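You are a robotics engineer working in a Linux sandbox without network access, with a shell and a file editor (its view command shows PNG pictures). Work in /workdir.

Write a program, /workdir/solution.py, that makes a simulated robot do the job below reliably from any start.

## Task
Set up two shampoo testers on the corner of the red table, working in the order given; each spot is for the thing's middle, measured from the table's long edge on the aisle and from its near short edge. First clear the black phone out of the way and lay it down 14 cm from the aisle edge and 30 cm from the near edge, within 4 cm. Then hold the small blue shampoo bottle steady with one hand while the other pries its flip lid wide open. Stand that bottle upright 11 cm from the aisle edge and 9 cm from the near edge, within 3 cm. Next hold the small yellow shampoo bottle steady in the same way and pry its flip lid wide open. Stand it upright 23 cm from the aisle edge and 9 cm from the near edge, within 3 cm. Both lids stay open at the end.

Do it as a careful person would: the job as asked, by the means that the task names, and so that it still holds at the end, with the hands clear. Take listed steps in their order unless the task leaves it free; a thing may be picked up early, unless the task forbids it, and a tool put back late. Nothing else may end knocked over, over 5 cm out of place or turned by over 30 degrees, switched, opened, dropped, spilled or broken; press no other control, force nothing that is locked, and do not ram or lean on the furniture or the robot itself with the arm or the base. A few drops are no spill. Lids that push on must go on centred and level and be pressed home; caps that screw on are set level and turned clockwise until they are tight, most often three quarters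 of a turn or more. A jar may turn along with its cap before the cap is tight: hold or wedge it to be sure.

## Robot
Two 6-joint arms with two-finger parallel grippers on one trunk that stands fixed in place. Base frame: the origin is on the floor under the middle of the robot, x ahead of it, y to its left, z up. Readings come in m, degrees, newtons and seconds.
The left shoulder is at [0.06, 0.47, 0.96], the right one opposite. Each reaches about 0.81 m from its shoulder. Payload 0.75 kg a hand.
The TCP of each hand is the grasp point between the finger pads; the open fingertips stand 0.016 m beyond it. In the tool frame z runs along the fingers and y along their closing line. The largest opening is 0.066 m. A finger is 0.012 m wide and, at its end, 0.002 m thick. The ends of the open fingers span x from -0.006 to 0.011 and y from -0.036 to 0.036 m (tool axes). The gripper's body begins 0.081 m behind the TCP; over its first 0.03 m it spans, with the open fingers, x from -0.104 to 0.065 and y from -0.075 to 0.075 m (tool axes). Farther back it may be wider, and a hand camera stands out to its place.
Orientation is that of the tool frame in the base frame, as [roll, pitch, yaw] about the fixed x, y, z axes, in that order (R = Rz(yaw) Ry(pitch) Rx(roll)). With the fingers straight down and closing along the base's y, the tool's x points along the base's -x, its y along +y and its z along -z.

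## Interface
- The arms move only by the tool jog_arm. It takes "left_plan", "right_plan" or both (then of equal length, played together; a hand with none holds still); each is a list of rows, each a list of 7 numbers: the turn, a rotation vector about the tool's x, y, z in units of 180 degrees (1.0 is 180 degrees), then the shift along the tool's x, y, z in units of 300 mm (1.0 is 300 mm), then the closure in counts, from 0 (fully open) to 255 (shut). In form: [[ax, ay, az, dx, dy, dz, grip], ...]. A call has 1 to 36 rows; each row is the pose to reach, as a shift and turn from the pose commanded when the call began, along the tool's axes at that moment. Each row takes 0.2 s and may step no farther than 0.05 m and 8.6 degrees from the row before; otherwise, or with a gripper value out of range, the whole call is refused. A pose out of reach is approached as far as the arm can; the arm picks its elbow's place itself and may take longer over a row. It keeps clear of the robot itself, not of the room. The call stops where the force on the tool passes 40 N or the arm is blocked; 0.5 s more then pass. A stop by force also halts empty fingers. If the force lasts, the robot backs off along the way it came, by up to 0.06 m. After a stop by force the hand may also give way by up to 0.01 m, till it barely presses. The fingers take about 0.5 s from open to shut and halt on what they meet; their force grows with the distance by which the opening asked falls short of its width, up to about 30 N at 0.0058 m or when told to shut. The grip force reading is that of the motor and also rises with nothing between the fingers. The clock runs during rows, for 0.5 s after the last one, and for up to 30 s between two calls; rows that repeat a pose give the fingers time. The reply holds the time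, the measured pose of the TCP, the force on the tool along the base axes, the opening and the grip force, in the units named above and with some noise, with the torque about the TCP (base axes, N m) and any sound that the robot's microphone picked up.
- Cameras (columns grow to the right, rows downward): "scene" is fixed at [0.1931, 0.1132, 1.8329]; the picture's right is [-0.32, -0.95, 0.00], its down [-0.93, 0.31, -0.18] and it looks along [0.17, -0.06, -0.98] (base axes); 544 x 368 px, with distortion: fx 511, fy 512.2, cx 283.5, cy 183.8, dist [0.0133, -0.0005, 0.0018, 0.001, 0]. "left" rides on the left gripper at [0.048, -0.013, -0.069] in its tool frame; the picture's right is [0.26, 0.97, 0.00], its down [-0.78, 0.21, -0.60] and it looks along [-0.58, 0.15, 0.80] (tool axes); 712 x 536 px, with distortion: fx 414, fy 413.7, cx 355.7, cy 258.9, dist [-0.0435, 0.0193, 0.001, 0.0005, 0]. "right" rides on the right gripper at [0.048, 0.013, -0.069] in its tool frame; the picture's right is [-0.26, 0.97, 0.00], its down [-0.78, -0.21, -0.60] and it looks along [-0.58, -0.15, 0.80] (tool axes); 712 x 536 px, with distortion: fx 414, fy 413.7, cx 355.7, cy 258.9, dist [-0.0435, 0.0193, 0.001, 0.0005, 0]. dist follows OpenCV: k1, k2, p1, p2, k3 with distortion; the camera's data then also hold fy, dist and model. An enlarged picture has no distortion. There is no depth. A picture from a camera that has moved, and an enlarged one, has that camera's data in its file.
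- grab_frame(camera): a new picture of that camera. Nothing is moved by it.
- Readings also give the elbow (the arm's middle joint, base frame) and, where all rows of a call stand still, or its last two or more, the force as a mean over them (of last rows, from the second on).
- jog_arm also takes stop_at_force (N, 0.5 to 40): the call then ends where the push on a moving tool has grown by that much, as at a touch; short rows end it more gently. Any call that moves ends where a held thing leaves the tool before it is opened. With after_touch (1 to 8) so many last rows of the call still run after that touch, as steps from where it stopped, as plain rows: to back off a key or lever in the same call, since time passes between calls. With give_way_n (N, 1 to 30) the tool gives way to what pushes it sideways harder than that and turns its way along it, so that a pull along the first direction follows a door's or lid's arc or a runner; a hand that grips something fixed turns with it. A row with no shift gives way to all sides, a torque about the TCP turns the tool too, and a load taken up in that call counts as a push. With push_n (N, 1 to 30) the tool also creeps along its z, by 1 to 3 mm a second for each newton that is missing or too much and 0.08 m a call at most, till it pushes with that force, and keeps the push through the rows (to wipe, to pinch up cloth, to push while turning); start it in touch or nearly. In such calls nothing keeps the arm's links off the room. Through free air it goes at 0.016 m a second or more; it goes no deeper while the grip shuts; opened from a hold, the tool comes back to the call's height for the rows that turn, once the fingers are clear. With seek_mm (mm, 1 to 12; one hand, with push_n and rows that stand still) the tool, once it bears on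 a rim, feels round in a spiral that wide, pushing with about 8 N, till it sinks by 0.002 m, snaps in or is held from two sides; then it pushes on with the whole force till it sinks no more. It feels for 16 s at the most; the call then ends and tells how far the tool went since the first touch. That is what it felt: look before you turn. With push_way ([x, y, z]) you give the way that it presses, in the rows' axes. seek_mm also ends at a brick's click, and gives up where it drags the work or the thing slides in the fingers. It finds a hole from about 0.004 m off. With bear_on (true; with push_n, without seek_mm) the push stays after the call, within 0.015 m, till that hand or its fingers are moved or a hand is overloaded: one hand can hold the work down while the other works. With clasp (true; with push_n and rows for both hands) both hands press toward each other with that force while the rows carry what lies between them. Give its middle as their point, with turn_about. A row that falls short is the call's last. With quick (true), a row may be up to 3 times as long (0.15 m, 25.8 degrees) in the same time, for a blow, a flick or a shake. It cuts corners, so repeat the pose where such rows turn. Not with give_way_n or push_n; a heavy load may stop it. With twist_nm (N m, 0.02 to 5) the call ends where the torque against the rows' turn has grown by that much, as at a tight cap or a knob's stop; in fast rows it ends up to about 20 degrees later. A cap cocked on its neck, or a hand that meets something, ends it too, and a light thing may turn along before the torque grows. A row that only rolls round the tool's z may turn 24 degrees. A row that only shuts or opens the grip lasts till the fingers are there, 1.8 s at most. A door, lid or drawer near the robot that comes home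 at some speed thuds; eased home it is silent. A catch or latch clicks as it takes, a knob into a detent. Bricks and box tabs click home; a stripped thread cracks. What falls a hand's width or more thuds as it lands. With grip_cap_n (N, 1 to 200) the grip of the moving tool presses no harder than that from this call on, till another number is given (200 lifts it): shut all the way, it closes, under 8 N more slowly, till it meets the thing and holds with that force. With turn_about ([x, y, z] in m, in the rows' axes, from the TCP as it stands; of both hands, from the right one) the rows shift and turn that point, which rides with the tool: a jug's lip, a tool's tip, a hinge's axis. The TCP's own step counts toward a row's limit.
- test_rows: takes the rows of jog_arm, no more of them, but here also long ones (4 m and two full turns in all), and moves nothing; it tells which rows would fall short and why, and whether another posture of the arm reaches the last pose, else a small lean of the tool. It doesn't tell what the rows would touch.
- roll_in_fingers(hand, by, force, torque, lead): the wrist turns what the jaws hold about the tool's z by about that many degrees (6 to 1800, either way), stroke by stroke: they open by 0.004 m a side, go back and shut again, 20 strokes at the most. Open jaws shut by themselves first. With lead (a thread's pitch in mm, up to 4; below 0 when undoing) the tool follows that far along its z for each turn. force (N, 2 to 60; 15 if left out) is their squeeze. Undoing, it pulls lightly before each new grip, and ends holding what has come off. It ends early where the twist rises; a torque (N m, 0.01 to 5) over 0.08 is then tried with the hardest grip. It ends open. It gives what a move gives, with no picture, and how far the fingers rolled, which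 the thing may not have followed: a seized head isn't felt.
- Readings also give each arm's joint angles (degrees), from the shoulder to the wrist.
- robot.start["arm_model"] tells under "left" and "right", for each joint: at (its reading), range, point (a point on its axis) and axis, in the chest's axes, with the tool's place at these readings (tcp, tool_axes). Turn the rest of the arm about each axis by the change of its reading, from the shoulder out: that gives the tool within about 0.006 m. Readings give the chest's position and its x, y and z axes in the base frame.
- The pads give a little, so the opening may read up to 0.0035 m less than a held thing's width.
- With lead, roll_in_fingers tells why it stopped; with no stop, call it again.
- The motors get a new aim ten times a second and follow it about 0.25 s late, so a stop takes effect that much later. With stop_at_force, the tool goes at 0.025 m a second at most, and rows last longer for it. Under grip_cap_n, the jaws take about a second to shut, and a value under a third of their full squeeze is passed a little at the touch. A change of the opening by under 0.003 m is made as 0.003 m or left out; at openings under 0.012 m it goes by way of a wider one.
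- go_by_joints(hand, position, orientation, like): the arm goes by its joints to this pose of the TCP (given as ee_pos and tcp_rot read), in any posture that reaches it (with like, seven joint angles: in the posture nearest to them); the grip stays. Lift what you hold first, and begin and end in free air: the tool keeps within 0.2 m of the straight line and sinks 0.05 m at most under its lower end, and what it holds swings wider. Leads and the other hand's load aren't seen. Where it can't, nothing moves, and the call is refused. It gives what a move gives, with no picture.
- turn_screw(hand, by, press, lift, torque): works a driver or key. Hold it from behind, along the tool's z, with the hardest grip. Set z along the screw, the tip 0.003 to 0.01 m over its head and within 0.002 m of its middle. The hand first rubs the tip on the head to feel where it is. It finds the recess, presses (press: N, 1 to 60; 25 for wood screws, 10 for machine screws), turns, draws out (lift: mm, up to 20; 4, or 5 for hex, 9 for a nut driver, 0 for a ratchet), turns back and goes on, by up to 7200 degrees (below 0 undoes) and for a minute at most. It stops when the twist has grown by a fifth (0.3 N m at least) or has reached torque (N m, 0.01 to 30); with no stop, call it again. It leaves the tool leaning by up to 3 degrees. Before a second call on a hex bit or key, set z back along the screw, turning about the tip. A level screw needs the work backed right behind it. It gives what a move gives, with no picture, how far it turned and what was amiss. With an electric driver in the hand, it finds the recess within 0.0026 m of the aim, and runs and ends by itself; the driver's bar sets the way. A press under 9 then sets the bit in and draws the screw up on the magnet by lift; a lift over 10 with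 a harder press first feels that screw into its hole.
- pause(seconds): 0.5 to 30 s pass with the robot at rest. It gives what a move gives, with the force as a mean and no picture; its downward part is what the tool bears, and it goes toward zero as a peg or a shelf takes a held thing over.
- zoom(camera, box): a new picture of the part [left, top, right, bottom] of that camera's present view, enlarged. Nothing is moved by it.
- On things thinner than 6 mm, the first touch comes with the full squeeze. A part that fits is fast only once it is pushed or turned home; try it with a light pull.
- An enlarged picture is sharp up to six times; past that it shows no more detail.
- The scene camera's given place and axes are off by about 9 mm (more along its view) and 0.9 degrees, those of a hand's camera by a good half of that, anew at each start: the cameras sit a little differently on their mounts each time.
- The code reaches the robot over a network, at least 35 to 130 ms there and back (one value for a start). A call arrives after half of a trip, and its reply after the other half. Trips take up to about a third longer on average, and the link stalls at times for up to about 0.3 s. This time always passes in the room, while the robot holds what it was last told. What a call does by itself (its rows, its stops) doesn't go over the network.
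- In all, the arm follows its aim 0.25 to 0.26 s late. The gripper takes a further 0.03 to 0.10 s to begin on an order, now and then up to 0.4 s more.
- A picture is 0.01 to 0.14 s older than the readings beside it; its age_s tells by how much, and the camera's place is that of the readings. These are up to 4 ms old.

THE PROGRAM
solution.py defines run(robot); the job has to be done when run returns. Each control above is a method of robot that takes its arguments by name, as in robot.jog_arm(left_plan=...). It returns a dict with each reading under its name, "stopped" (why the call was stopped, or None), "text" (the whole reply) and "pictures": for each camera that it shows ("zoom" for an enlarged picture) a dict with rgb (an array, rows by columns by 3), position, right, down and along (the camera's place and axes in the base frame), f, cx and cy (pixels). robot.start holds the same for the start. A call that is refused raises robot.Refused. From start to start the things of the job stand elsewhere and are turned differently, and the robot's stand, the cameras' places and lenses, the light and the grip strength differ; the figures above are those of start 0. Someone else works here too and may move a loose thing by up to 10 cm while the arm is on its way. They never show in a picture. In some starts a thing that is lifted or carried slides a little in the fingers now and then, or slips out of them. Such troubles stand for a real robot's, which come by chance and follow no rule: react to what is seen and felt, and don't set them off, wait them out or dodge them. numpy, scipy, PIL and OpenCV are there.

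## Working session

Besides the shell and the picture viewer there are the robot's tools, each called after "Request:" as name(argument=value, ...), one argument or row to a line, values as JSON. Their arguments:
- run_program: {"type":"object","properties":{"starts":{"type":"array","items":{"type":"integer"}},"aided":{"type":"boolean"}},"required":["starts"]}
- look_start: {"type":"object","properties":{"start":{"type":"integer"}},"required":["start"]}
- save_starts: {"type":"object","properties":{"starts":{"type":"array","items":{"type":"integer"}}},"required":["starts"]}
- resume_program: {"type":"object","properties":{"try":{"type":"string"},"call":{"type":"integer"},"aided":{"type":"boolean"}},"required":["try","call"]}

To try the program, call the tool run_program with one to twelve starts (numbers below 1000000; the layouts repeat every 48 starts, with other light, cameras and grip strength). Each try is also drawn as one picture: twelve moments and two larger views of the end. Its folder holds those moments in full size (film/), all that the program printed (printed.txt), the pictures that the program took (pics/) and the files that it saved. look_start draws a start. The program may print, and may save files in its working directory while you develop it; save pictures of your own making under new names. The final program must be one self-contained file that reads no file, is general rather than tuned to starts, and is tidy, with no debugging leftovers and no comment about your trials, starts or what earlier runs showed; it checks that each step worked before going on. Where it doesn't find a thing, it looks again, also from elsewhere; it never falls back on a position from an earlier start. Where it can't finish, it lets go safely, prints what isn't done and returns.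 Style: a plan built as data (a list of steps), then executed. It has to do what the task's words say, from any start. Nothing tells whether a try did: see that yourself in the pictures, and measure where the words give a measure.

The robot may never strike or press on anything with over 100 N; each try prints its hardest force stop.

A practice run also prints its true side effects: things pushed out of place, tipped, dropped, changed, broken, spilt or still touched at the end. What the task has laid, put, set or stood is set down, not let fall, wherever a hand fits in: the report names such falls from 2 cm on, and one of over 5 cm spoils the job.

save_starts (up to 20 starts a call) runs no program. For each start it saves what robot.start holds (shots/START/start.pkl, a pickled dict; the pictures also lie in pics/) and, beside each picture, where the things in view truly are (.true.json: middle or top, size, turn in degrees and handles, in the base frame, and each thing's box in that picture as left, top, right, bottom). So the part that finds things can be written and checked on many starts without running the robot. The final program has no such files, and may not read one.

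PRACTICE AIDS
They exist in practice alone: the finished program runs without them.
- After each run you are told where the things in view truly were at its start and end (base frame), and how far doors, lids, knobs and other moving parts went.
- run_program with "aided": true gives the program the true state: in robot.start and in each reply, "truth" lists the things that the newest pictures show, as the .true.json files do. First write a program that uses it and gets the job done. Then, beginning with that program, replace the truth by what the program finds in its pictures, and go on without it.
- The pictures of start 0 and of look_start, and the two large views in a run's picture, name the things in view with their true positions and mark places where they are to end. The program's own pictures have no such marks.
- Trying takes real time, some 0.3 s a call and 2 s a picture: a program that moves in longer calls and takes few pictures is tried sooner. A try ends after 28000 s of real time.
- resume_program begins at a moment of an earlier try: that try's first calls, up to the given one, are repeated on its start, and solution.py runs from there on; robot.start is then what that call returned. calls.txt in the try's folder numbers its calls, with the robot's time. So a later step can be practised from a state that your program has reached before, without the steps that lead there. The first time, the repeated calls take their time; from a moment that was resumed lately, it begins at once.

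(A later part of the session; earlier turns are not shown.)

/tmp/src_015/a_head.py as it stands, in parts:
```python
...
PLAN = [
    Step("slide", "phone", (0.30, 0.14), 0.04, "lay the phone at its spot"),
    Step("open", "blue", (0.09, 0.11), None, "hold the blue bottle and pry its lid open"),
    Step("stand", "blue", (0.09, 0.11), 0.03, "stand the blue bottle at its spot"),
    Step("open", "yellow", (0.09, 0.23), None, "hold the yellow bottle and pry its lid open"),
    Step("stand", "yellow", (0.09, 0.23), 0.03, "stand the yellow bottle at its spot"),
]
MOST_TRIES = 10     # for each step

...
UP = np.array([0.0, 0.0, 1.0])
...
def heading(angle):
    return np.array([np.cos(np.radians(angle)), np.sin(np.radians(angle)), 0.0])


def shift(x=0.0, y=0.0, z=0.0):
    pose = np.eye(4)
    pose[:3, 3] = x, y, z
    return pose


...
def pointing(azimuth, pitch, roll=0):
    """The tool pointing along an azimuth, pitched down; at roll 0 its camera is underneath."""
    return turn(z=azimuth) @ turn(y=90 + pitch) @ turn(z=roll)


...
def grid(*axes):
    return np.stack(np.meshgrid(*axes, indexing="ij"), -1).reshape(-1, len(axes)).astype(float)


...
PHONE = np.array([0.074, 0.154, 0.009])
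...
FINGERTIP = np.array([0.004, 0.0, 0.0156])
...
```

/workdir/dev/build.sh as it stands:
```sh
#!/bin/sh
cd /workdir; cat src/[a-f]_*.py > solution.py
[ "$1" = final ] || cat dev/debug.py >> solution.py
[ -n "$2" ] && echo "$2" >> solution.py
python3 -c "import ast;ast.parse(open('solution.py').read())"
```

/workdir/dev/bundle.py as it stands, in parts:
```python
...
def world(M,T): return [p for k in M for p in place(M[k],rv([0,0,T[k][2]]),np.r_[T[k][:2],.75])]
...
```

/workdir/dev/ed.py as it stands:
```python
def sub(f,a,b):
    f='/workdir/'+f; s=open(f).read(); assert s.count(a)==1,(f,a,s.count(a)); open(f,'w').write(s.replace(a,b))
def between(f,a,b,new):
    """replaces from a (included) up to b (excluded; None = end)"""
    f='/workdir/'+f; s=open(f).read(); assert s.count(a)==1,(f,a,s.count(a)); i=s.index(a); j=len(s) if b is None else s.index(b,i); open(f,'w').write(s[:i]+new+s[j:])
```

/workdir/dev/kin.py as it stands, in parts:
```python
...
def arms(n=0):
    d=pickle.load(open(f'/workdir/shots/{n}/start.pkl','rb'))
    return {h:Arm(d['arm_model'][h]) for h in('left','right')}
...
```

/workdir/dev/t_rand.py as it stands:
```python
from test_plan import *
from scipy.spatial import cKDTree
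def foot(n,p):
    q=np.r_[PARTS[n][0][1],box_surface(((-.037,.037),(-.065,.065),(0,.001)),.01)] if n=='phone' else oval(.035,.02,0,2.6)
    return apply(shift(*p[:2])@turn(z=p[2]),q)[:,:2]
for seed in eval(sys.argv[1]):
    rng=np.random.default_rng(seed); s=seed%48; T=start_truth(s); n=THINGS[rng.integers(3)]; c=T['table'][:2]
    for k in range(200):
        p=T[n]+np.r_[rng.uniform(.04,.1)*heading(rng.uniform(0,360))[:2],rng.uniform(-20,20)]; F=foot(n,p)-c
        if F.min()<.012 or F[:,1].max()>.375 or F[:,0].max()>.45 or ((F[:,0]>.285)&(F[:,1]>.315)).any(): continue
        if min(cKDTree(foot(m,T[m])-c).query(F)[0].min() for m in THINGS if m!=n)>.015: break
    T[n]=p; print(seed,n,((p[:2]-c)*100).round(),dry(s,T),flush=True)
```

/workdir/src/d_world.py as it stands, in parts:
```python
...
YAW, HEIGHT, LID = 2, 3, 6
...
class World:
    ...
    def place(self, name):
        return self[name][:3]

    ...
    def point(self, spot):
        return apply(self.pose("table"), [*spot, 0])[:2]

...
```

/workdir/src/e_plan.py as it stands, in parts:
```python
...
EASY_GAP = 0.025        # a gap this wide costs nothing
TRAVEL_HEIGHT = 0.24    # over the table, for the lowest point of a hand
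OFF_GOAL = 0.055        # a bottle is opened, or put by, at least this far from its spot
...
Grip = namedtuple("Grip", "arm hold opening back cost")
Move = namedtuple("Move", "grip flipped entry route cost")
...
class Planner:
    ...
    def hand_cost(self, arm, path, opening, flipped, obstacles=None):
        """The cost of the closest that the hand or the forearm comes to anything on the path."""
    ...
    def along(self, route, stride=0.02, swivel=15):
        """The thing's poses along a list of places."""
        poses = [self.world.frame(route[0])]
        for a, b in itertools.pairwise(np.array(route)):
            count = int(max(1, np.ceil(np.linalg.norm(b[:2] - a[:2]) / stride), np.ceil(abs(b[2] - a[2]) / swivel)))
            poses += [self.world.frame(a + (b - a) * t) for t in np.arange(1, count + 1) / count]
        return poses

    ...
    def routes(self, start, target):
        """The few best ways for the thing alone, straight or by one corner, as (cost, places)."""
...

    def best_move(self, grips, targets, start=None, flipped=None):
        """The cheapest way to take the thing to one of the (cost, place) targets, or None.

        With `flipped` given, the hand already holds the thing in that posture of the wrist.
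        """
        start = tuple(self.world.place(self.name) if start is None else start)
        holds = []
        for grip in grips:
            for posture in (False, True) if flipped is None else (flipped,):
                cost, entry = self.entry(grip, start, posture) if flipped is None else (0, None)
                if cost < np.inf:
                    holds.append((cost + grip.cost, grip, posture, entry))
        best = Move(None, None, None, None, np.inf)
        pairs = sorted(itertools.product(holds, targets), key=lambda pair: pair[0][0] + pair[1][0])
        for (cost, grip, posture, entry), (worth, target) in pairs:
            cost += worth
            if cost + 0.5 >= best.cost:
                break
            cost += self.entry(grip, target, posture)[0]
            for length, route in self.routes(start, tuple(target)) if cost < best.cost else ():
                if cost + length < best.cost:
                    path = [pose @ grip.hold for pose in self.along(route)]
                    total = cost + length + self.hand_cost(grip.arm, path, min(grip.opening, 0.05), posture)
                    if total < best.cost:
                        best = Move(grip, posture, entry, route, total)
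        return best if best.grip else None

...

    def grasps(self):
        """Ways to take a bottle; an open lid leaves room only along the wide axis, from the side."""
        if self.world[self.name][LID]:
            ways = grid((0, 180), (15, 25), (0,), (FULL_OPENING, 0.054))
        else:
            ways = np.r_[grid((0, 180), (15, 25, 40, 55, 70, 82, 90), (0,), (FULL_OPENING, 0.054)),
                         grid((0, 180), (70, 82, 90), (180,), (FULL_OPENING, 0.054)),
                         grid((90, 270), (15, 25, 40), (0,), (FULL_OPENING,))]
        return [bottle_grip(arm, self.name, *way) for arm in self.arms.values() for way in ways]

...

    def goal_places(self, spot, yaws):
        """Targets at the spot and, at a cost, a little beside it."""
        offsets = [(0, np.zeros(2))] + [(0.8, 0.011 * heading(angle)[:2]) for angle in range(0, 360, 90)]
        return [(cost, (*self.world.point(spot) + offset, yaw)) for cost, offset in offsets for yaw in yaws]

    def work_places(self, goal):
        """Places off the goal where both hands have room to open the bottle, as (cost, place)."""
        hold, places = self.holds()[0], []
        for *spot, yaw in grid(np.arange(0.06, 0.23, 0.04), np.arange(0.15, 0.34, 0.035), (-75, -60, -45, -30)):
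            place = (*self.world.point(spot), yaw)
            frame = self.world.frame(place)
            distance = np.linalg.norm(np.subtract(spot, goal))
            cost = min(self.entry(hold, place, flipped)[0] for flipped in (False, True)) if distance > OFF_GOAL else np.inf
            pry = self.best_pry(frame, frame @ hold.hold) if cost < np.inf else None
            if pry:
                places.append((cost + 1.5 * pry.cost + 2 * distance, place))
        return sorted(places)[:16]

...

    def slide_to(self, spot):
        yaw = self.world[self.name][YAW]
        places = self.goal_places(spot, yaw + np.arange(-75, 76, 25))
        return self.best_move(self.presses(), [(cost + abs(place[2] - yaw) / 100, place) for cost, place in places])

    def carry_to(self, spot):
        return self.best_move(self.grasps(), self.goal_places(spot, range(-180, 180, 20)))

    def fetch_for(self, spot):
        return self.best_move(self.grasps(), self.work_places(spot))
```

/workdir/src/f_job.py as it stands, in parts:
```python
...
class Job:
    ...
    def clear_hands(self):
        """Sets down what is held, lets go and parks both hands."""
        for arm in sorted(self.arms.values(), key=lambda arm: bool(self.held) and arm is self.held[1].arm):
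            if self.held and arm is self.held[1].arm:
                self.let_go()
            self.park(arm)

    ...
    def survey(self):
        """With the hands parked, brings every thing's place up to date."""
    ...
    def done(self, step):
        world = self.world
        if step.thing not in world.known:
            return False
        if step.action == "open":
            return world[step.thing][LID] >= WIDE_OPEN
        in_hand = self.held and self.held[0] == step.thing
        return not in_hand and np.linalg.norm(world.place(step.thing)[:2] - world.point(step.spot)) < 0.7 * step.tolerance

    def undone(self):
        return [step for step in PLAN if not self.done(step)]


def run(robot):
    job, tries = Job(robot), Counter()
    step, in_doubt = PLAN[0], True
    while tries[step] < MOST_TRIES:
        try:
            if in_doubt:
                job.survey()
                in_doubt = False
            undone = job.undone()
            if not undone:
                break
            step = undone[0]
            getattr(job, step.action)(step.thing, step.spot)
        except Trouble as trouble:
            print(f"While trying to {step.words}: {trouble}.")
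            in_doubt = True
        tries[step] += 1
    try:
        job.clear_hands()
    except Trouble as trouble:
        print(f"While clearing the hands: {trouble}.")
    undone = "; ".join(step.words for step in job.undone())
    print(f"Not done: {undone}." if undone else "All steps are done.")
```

```bash
cd /workdir && python3 - <<'EOF'
import sys; sys.path.insert(0,'dev')
from ed import *
f='src/e_plan.py'
between(f,"    def best_move(self","    def grasps(self",'''    def best_move(self, grips, targets, flipped=None):
        """The cheapest way to take the thing to one of the (cost, place) targets, or None.

        With `flipped` given, the hand already holds the thing in that posture of the wrist.
        """
        start, targets = tuple(self.world.place(self.name)), sorted(targets)
        best = Move(None, None, None, None, np.inf)
        postures = (False, True) if flipped is None else (flipped,)
        for grip, posture in itertools.product(sorted(grips, key=lambda grip: grip.cost), postures):
            if not targets or grip.cost + targets[0][0] + ROUTE_COST >= best.cost:
                break
            cost_in, entry = self.entry(grip, start, posture) if flipped is None else (0, None)
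            for worth, target in targets:
                cost = grip.cost + cost_in + worth
                if cost + ROUTE_COST >= best.cost:
                    break
                cost += self.entry(grip, target, posture)[0]
                for length, route in self.routes(start, target) if cost + ROUTE_COST < best.cost else ():
                    if cost + length < best.cost:
                        path = [pose @ grip.hold for pose in self.along(route)]
                        total = cost + length + self.hand_cost(grip.arm, path, min(grip.opening, 0.05), posture)
                        if total < best.cost:
                            best = Move(grip, posture, entry, route, total)
        return best if best.grip else None

    def presses(self):
        """Ways to rest the fingertips on the phone's face; the pads only touch if they come steeply."""
        yaw, tips = self.world[self.name][YAW], shift(-0.0088, 0, -FINGERTIP[2])
        points = grid((0, -0.014, 0.014), (0, -0.025, 0.025, -0.048, 0.048), (PHONE[2],))
        return [Grip(arm, shift(*point) @ pointing(azimuth * arm.senses[0] - yaw, pitch) @ tips, 0.024, 0.04 * UP,
                     (78 - pitch) / 60 + 15 * np.hypot(*point[:2]) + 0.3 * (arm.side == "left"))
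                for arm in self.arms.values() for point in points
                for azimuth, pitch in grid(range(-40, 81, 20), (52, 58, 66, 78))]

''')
between(f,"    def goal_places(self","    def work_places(",'''    def goal_places(self, spot, yaws):
        """Targets at the spot and, at a cost, a little beside it."""
        offsets = [(0, np.zeros(2))] + [(0.8, 0.013 * heading(angle)[:2]) for angle in range(0, 360, 60)]
        return [(cost, (*self.world.point(spot) + offset, yaw)) for cost, offset in offsets for yaw in yaws]

''')
between(f,"    def slide_to(self","    def carry_to(",'''    def slide_to(self, spot):
        """The phone's move to the spot, or a good part of the way; it keeps its turn as it slides."""
        here, goal = self.world.place(self.name), self.world.point(spot)
        nearer = [(2.5 + 10 * distance, (*goal + distance * heading(angle)[:2], here[YAW]))
                  for distance, angle in grid((0.04, 0.08, 0.12), range(150, 271, 40))
                  if distance < np.linalg.norm(here[:2] - goal) - 0.03]
        return self.best_move(self.presses(), self.goal_places(spot, [here[YAW]]) + nearer)

''')
sub(f,"TRAVEL_HEIGHT = 0.24 ","ROUTE_COST = 0.4        # the least that a route adds to the cost of a move\nTRAVEL_HEIGHT = 0.24 ")
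f='src/f_job.py'
sub(f,"< 0.7 * step.tolerance","< 0.75 * step.tolerance")
between(f,"def run(robot):",None,'''def run(robot):
    job, tries = Job(robot), Counter()
    undone, in_doubt = PLAN, True
    while undone and tries[undone[0]] < MOST_TRIES:
        step = undone[0]
        tries[step] += 1
        try:
            if in_doubt:
                job.survey()
            else:
                getattr(job, step.action)(step.thing, step.spot)
            undone, in_doubt = [later for later in PLAN if not job.done(later)], False
        except Trouble as trouble:
            print(f"While trying to {step.words}: {trouble}.")
            in_doubt = True
    try:
        job.clear_hands()
    except Trouble as trouble:
        print(f"While clearing the hands: {trouble}.")
    print("Not done: " + "; ".join(step.words for step in undone) + "." if undone else "All steps are done.")
''')
between(f,"\n    def undone(self):","\n\ndef run(","")
sub('src/a_head.py',"MOST_TRIES = 10     # for each step","MOST_TRIES = 16     # moves and fresh looks, for each step")
EOF
tail -45 src/f_job.py; cd dev; export OMP_NUM_THREADS=1; timeout 560 python3 test_plan.py "range(0,48,2)" > /tmp/s0 & timeout 560 python3 test_plan.py "range(1,48,2)" > /tmp/s1; wait; sort -n /tmp/s0 /tmp/s1 | cut -c1-130
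```

```text
            world.expect(name, HELD)
            world.read_lid(world.close_up(name), name)
            if world[name][LID] >= WIDE_OPEN:
                return self.park(arm)
        raise Trouble(f"the lid of the {CALLED[name]} does not come open")

    def stand(self, name, spot):
        planner = Planner(self.world, name)
        if self.held:
            grip = self.held[1]
            move = planner.best_move([grip], planner.goal_places(spot, range(-100, -10, 10)), flipped=grip.arm.flipped())
            return self.relocate(name, move) if move else self.survey()
        move = planner.carry_to(spot)
        return self.relocate(name, move) if move else self.make_room(name, spot, Planner.carry_to)

    def done(self, step):
        world = self.world
        if step.thing not in world.known:
            return False
        if step.action == "open":
            return world[step.thing][LID] >= WIDE_OPEN
        in_hand = self.held and self.held[0] == step.thing
        return not in_hand and np.linalg.norm(world.place(step.thing)[:2] - world.point(step.spot)) < 0.75 * step.tolerance


def run(robot):
    job, tries = Job(robot), Counter()
    undone, in_doubt = PLAN, True
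    while undone and tries[undone[0]] < MOST_TRIES:
        step = undone[0]
        tries[step] += 1
        try:
            if in_doubt:
                job.survey()
            else:
                getattr(job, step.action)(step.thing, step.spot)
            undone, in_doubt = [later for later in PLAN if not job.done(later)], False
        except Trouble as trouble:
            print(f"While trying to {step.words}: {trouble}.")
            in_doubt = True
    try:
        job.clear_hands()
    except Trouble as trouble:
        print(f"While clearing the hands: {trouble}.")
    print("Not done: " + "; ".join(step.words for step in undone) + "." if undone else "All steps are done.")
0 19s | p:r p52 o24 n0 ->30,14,-129 c1.2 | b:l p15 o66 n0 ->10,22,-75 c0.8 PRY -90 0.0 | b:l p15 o66 n0 ->9,11,-80 c0.5 | y:l p40 
1 18s | p:r p52 o24 n0 ->30,14,-29 c1.2 | b:l p15 o66 n0 ->10,22,-75 c0.7 PRY -90 0.0 | b:l p15 o66 n0 ->9,11,-80 c0.5 | y:lF p40 
2 30s | p:r p66 o24 n0 ->30,14,-86 c0.8 | b:l p15 o66 n0 ->14,18,-75 c1.5 | b:l p15 o66 n0 ->14,15,-75 c0.4 PRY -90 0.0 | b:l p15 
3 14s | p:r p52 o24 n0 ->30,14,-104 c1.0 | b:l p70 o66 n0 ->6,18,-60 c0.5 | b:lF p15 o66 n0 ->10,18,-45 c0.5 PRY -90 0.0 | b:lF p1
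4 19s | p:r p66 o24 n0 ->30,14,98 c0.8 | b:l p15 o66 n0 ->6,18,-75 c0.6 PRY -90 0.0 | b:l p15 o66 n0 ->9,11,-80 c0.5 | y:l p40 o66
5 24s | p:r p58 o24 n0 ->30,14,-96 c1.1 | b:l p15 o66 n0 ->6,22,-75 c0.7 PRY -90 0.0 | b:l p15 o66 n0 ->9,11,-70 c0.6 | y:l p70 o6
6 22s | p:r p58 o24 n0 ->30,14,-35 c1.7 | b:l p15 o66 n0 ->6,18,-75 c0.5 PRY -90 0.0 | b:l p15 o66 n0 ->9,11,-80 c0.5 | y:l p90 o6
7 19s | p:r p52 o24 n0 ->30,14,-162 c1.1 | b:l p15 o66 n0 ->6,18,-75 c0.5 PRY -90 0.0 | b:l p15 o66 n0 ->9,11,-80 c0.5 | y:l p82 o
8 22s | p:r p66 o24 n0 ->30,14,153 c1.0 | b:l p20 o66 n0 ->10,22,-75 c1.2 PRY -90 0.2 | b:l p20 o66 n0 ->9,11,-80 c0.5 | y:l p55 o
9 21s | p:r p66 o24 n0 ->30,14,81 c0.9 | b:l p20 o66 n0 ->14,18,-75 c0.6 PRY -90 0.2 | b:l p20 o66 n0 ->9,11,-80 c0.5 | y:l p70 o6
10 15s | p:r p66 o24 n0 ->30,14,-132 c0.9 | b:l p20 o66 n0 ->10,22,-75 c0.6 PRY -90 0.2 | b:l p20 o66 n0 ->9,11,-80 c0.5 | y:lF p2
11 15s | p:r p52 o24 n0 ->30,14,108 c1.0 | b:l p15 o66 n0 ->10,18,-75 c0.6 PRY -90 0.0 | b:l p15 o66 n0 ->9,11,-80 c0.4 | y:l p82 
12 24s | p:r p78 o24 n0 ->30,14,-131 c0.5 | b:r p15 o54 n0 ->10,22,-75 c1.0 | b:l p15 o66 n0 ->10,18,-75 c0.5 PRY -90 0.0 | b:l p1
13 23s | p:r p78 o24 n0 ->30,14,-138 c0.8 | b:l p15 o66 n0 ->10,22,-75 c0.6 PRY -90 0.0 | b:l p15 o66 n0 ->9,11,-80 c0.5 | y:l p82
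14 24s | p:l p58 o24 n0 ->23,18,-94 c5.3 | p:r p52 o24 n0 ->30,14,-94 c1.4 | b:l p15 o66 n0 ->10,22,-75 c0.7 PRY -90 0.0 | b:l p15
15 35s | p:r p78 o24 n1 ->30,14,176 c0.9 | b:l p15 o66 n0 ->6,22,-75 c1.5 | b:l p15 o66 n0 ->6,18,-75 c0.5 PRY -90 0.0 | b:l p15 o
16 20s | p:r p66 o24 n0 ->30,14,55 c0.8 | b:l p20 o54 n0 ->6,26,-75 c1.6 PRY -90 0.2 | b:l p20 o54 n0 ->9,11,-70 c1.0 | y:l p40 o6
17 19s | p:r p52 o24 n0 ->30,14,34 c1.2 | b:l p15 o66 n0 ->10,22,-75 c0.7 PRY -90 0.0 | b:l p15 o66 n0 ->9,11,-80 c0.5 | y:l p90 o
18 14s | p:r p52 o24 n0 ->30,14,-115 c1.0 | b:l p15 o66 n0 ->6,18,-75 c0.6 PRY -90 0.0 | b:l p15 o66 n0 ->9,11,-80 c0.5 | y:l p40 
19 22s | p:r p66 o24 n0 ->30,14,-50 c1.0 | b:l p15 o66 n0 ->6,22,-75 c0.7 PRY -90 0.0 | b:l p15 o66 n0 ->9,11,-80 c0.6 | y:l p40 o
20 21s | p:r p52 o24 n0 ->30,14,-37 c1.3 | b:l p20 o54 n0 ->14,18,-75 c2.0 PRY -90 0.2 | b:l p20 o54 n0 ->9,11,-80 c0.8 | y:l p90 
21 20s | p:r p52 o24 n0 ->30,14,133 c1.7 | b:l p20 o66 n0 ->10,22,-75 c0.6 PRY -90 0.2 | b:l p20 o66 n0 ->9,11,-80 c0.5 | y:lF p15
22 30s | p:r p66 o24 n0 ->30,14,70 c1.1 | b:l p15 o66 n0 ->10,22,-75 c0.6 PRY -90 0.0 | b:l p15 o66 n0 ->9,11,-80 c0.5 | y:l p70 o
23 114s | p:r p66 o24 n1 ->30,2,177 c6.0 | p:r p52 o24 n0 ->30,14,177 c1.0 | b:r p15 o66 n0 ->14,15,-60 c0.6 | b:lF p15 o66 n0 ->1
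24 16s | p:r p52 o24 n0 ->30,14,-59 c1.3 | b:l p15 o66 n0 ->10,22,-75 c0.6 PRY -90 0.0 | b:l p15 o66 n0 ->9,11,-80 c0.5 | y:lF p15
25 18s | p:r p66 o24 n0 ->30,14,-31 c1.0 | b:l p15 o66 n0 ->10,22,-75 c0.8 PRY -90 0.0 | b:l p15 o66 n0 ->9,11,-80 c0.5 | y:l p40 
26 19s | p:r p66 o24 n0 ->30,14,-143 c0.7 | b:l p15 o66 n0 ->6,22,-75 c0.7 PRY -90 0.0 | b:l p15 o66 n0 ->9,11,-80 c0.6 | y:l p82 
27 18s | p:r p66 o24 n0 ->30,14,-99 c0.9 | b:l p20 o66 n0 ->10,18,-75 c0.6 PRY -90 0.2 | b:l p20 o66 n0 ->9,11,-80 c0.4 | y:l p55 
28 15s | p:r p52 o24 n0 ->30,14,-91 c1.1 | b:l p15 o66 n0 ->6,18,-75 c0.6 PRY -90 0.0 | b:l p15 o66 n0 ->9,11,-70 c0.5 | y:l p70 o
29 24s | p:r p78 o24 n0 ->30,14,-26 c0.5 | b:l p82 o66 n0 ->6,18,-60 c0.5 | b:lF p15 o66 n0 ->6,18,-60 c0.4 PRY -90 0.0 | b:lF p15
30 17s | p:r p66 o24 n0 ->30,14,78 c1.0 | b:l p15 o66 n0 ->6,22,-75 c0.6 PRY -90 0.0 | b:l p15 o66 n1 ->9,11,-70 c2.5 | y:l p82 o6
31 19s | p:r p66 o24 n0 ->30,14,-71 c1.0 | b:l p20 o66 n0 ->10,22,-75 c0.6 PRY -90 0.2 | b:l p20 o66 n0 ->9,11,-80 c0.5 | y:l p40 
32 22s | p:r p66 o24 n0 ->30,14,77 c1.0 | b:l p15 o66 n0 ->6,22,-60 c1.5 | b:lF p15 o66 n0 ->6,18,-60 c0.5 PRY -90 0.0 | b:lF p15 
33 17s | p:r p66 o24 n0 ->30,14,-70 c0.8 | b:l p15 o66 n0 ->6,29,-75 c0.7 PRY -90 0.0 | b:l p15 o66 n0 ->9,11,-70 c0.8 | y:l p82 o
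34 19s | p:r p66 o24 n0 ->30,14,91 c0.8 | b:l p20 o54 n0 ->14,22,-60 c1.3 PRY -90 0.2 | b:l p20 o54 n0 ->9,11,-70 c0.9 | y:l p55 o
35 17s | p:r p52 o24 n0 ->30,14,-86 c1.0 | b:r p15 o54 n0 ->10,18,-75 c1.4 | b:l p15 o66 n0 ->10,18,-75 c0.4 PRY -90 0.0 | b:l p15
36 19s | p:r p58 o24 n0 ->30,14,-82 c1.1 | b:l p70 o66 n0 ->14,15,-60 c0.5 | b:lF p15 o66 n0 ->14,15,-60 c0.3 PRY -90 0.0 | b:lF p
37 19s | p:r p52 o24 n0 ->30,14,-64 c0.9 | b:l p70 o66 n0 ->10,18,-60 c0.5 | b:lF p15 o66 n0 ->14,15,-45 c0.5 PRY -90 0.0 | b:lF p
38 16s | p:r p52 o24 n0 ->30,14,130 c1.5 | b:l p15 o66 n0 ->6,22,-75 c0.6 PRY -90 0.0 | b:l p15 o66 n0 ->9,11,-80 c0.6 | y:l p90 o
39 19s | p:r p66 o24 n0 ->30,14,149 c0.9 | b:l p15 o66 n0 ->6,18,-75 c0.5 PRY -90 0.0 | b:l p15 o66 n0 ->9,11,-70 c0.5 | y:l p40 o
40 18s | p:r p52 o24 n0 ->30,14,75 c1.1 | b:l p15 o66 n0 ->6,18,-75 c0.6 PRY -90 0.0 | b:l p15 o66 n0 ->9,11,-80 c0.5 | y:l p82 o6
41 22s | p:r p66 o24 n0 ->30,14,131 c0.8 | b:r p15 o66 n0 ->14,18,-75 c0.6 | b:l p15 o66 n0 ->14,15,-75 c0.4 PRY -90 0.0 | b:l p15
42 26s | p:r p52 o24 n0 ->30,14,109 c1.3 | b:r p15 o66 n0 ->10,22,-75 c0.7 | b:l p15 o66 n0 ->10,18,-75 c0.5 PRY -90 0.0 | b:l p15
43 13s | p:r p66 o24 n0 ->30,14,75 c0.8 | b:l p15 o66 n0 ->6,18,-75 c0.6 PRY -90 0.0 | b:l p15 o66 n0 ->9,11,-80 c0.5 | y:lF p15 o
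44 25s | p:r p66 o24 n0 ->30,14,-2 c0.9 | b:l p15 o66 n0 ->6,18,-75 c0.5 PRY -90 0.0 | b:l p15 o66 n0 ->9,11,-80 c0.5 | y:l p40 o6
45 30s | p:r p66 o24 n0 ->30,14,110 c1.0 | b:l p15 o66 n0 ->10,22,-75 c1.5 | b:l p15 o66 n0 ->10,18,-75 c0.5 PRY -90 0.0 | b:l p15
46 21s | p:r p52 o24 n0 ->30,14,60 c1.2 | b:l p15 o66 n0 ->10,22,-75 c0.6 PRY -90 0.0 | b:l p15 o66 n0 ->9,11,-80 c0.5 | y:lF p15 
```

```bash
cd /workdir && python3 - <<'EOF'
import sys; sys.path.insert(0,'dev')
from ed import *
f='src/e_plan.py'
sub(f,'''                cost += self.entry(grip, target, posture)[0]
                for length, route in self.routes(start, target) if cost + ROUTE_COST < best.cost else ():
''','''                routes = [route for route in self.routes(start, target) if cost + route[0] < best.cost]
                cost += self.entry(grip, target, posture)[0] if routes else 0
                for length, route in routes:
''')
sub(f,"range(150, 271, 40))","range(120, 201, 40))")
EOF
cd dev; export OMP_NUM_THREADS=1; (timeout 560 python3 test_plan.py "[23,14,47,0]"; python3 t_rand.py "[110,158]") > /tmp/s0 & python3 t_rand.py "[170,188,119,167,100]" > /tmp/s1; wait; cat /tmp/s0 /tmp/s1
```

```text
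23 35s | b:r p15 o66 n0 ->11,28,-90 c1.3 | p:r p66 o24 n0 ->30,14,177 c1.1 | b:l p15 o66 n0 ->10,22,-75 c0.6 PRY -90 0.0 | b:l p15 o66 n0 ->9,11,-80 c0.5 | y:l p70 o66 n0 ->6,32,-75 c1.3 | y:l p15 o66 n0 ->10,29,-75 c0.5 PRY -90 0.0 | y:l p15 o66 n0 ->9,23,-80 c0.4
14 24s | p:l p58 o24 n0 ->22,17,-94 c5.4 | p:r p52 o24 n0 ->30,14,-94 c1.4 | b:l p15 o66 n0 ->10,22,-75 c0.7 PRY -90 0.0 | b:l p15 o66 n0 ->9,11,-80 c0.5 | y:l p40 o66 n0 ->6,29,-60 c0.9 | y:lF p15 o66 n0 ->6,29,-60 c0.3 PRY -90 0.0 | y:lF p15 o66 n0 ->9,23,-60 c0.4
47 20s | p:r p66 o24 n0 ->30,14,87 c1.0 | b:l p15 o66 n0 ->6,22,-75 c0.6 PRY -90 0.0 | b:l p15 o66 n0 ->9,11,-80 c0.6 | y:l p90 o66 n0 ->14,26,-75 c0.9 | y:l p15 o66 n0 ->14,26,-75 c0.3 PRY -90 0.0 | y:l p15 o66 n0 ->9,23,-80 c0.4
0 20s | p:r p52 o24 n0 ->30,14,-129 c1.2 | b:l p15 o66 n0 ->10,22,-75 c0.8 PRY -90 0.0 | b:l p15 o66 n0 ->9,11,-80 c0.5 | y:l p40 o66 n0 ->14,26,-75 c0.7 | y:l p15 o66 n0 ->14,26,-75 c0.3 PRY -90 0.0 | y:l p15 o66 n0 ->9,23,-80 c0.4
110 blue [ 7. 22.] 14 36s | p:l p66 o24 n0 ->26,21,-94 c6.7 | p:l p66 o24 n0 ->28,17,-94 c5.0 | p:r p52 o24 n0 ->30,14,-94 c1.6 | b:l p15 o66 n0 ->10,18,-75 c0.5 PRY -90 0.0 | b:l p15 o66 n0 ->9,11,-80 c0.4 | y:l p40 o66 n0 ->6,29,-60 c0.9 | y:lF p15 o66 n0 ->6,29,-60 c0.3 PRY -90 0.0 | y:lF p15 o66 n0 ->9,23,-60 c0.4
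158 blue [15. 33.] 14 35s | p:l p58 o24 n0 ->26,21,-94 c4.5 | p:l p58 o24 n0 ->30,14,-94 c1.9 | b:l p20 o66 n0 ->10,22,-75 c2.4 PRY -90 0.2 | b:l p20 o66 n0 ->9,11,-80 c0.5 | y:l p40 o66 n0 ->6,29,-60 c0.9 | y:lF p15 o66 n0 ->6,29,-60 c0.3 PRY -90 0.0 | y:lF p15 o66 n0 ->9,23,-60 c0.4
170 yellow [29. 20.] 26 28s | y:l p70 o66 n0 ->21,28,-180 c1.0 | p:r p66 o24 n0 ->30,14,-143 c0.7 | b:l p15 o66 n0 ->6,22,-75 c0.7 PRY -90 0.0 | b:l p15 o66 n0 ->9,11,-80 c0.6 | y:l p90 o66 n0 ->14,26,-75 c0.8 | y:l p15 o66 n0 ->14,26,-75 c0.3 PRY -90 0.0 | y:l p15 o66 n0 ->9,23,-80 c0.4
188 blue [ 8. 15.] 44 39s | p:r p78 o24 n0 ->22,11,-2 c7.7 | p:r p78 o24 n0 ->30,14,-2 c0.5 | b:l p15 o66 n0 ->14,15,-75 c0.5 PRY -90 0.0 | b:l p15 o66 n0 ->9,11,-80 c0.4 | y:l p40 o66 n0 ->14,29,-75 c0.7 | y:l p15 o66 n0 ->14,26,-75 c0.4 PRY -90 0.0 | y:l p15 o66 n0 ->9,23,-80 c0.4
119 blue [22. 10.] 23 35s | b:r p40 o66 n1 ->11,28,-90 c1.6 | p:r p66 o24 n0 ->30,14,177 c1.1 | b:l p15 o66 n0 ->10,22,-75 c0.6 PRY -90 0.0 | b:l p15 o66 n0 ->9,11,-80 c0.5 | y:l p70 o66 n0 ->6,32,-75 c1.3 | y:l p15 o66 n0 ->10,29,-75 c0.5 PRY -90 0.0 | y:l p15 o66 n0 ->9,23,-80 c0.4
167 yellow [16. 33.] 23 43s | b:r p15 o66 n1 ->6,28,-90 c1.3 | p:r p66 o24 n0 ->30,14,177 c1.1 | b:r p15 o66 n0 ->6,18,-75 c0.7 | b:l p15 o66 n0 ->6,18,-75 c0.4 PRY -90 0.0 | b:l p15 o66 n0 ->9,11,-70 c0.5 | y:l p90 o66 n0 ->14,29,-75 c0.8 | y:l p15 o66 n0 ->14,26,-75 c0.4 PRY -90 0.0 | y:l p15 o66 n0 ->9,23,-80 c0.4
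100 yellow [12. 23.] 4 38s | p:r p66 o24 n0 ->30,14,98 c0.8 | b:l p15 o54 n0 ->6,29,-75 c1.3 PRY -90 0.0 | y:r p40 o54 n0 ->21,28,-90 c1.9 | b:l p15 o66 n0 ->9,11,-80 c0.8 | y:l p40 o66 n0 ->14,26,-75 c0.6 | y:l p15 o66 n0 ->14,26,-75 c0.3 PRY -90 0.0 | y:l p15 o66 n0 ->9,23,-80 c0.4
```

```bash
cd /workdir && dev/build.sh dev "VERBOSE=True; MOST_TRIES=10"
```

```text
(no output)
```

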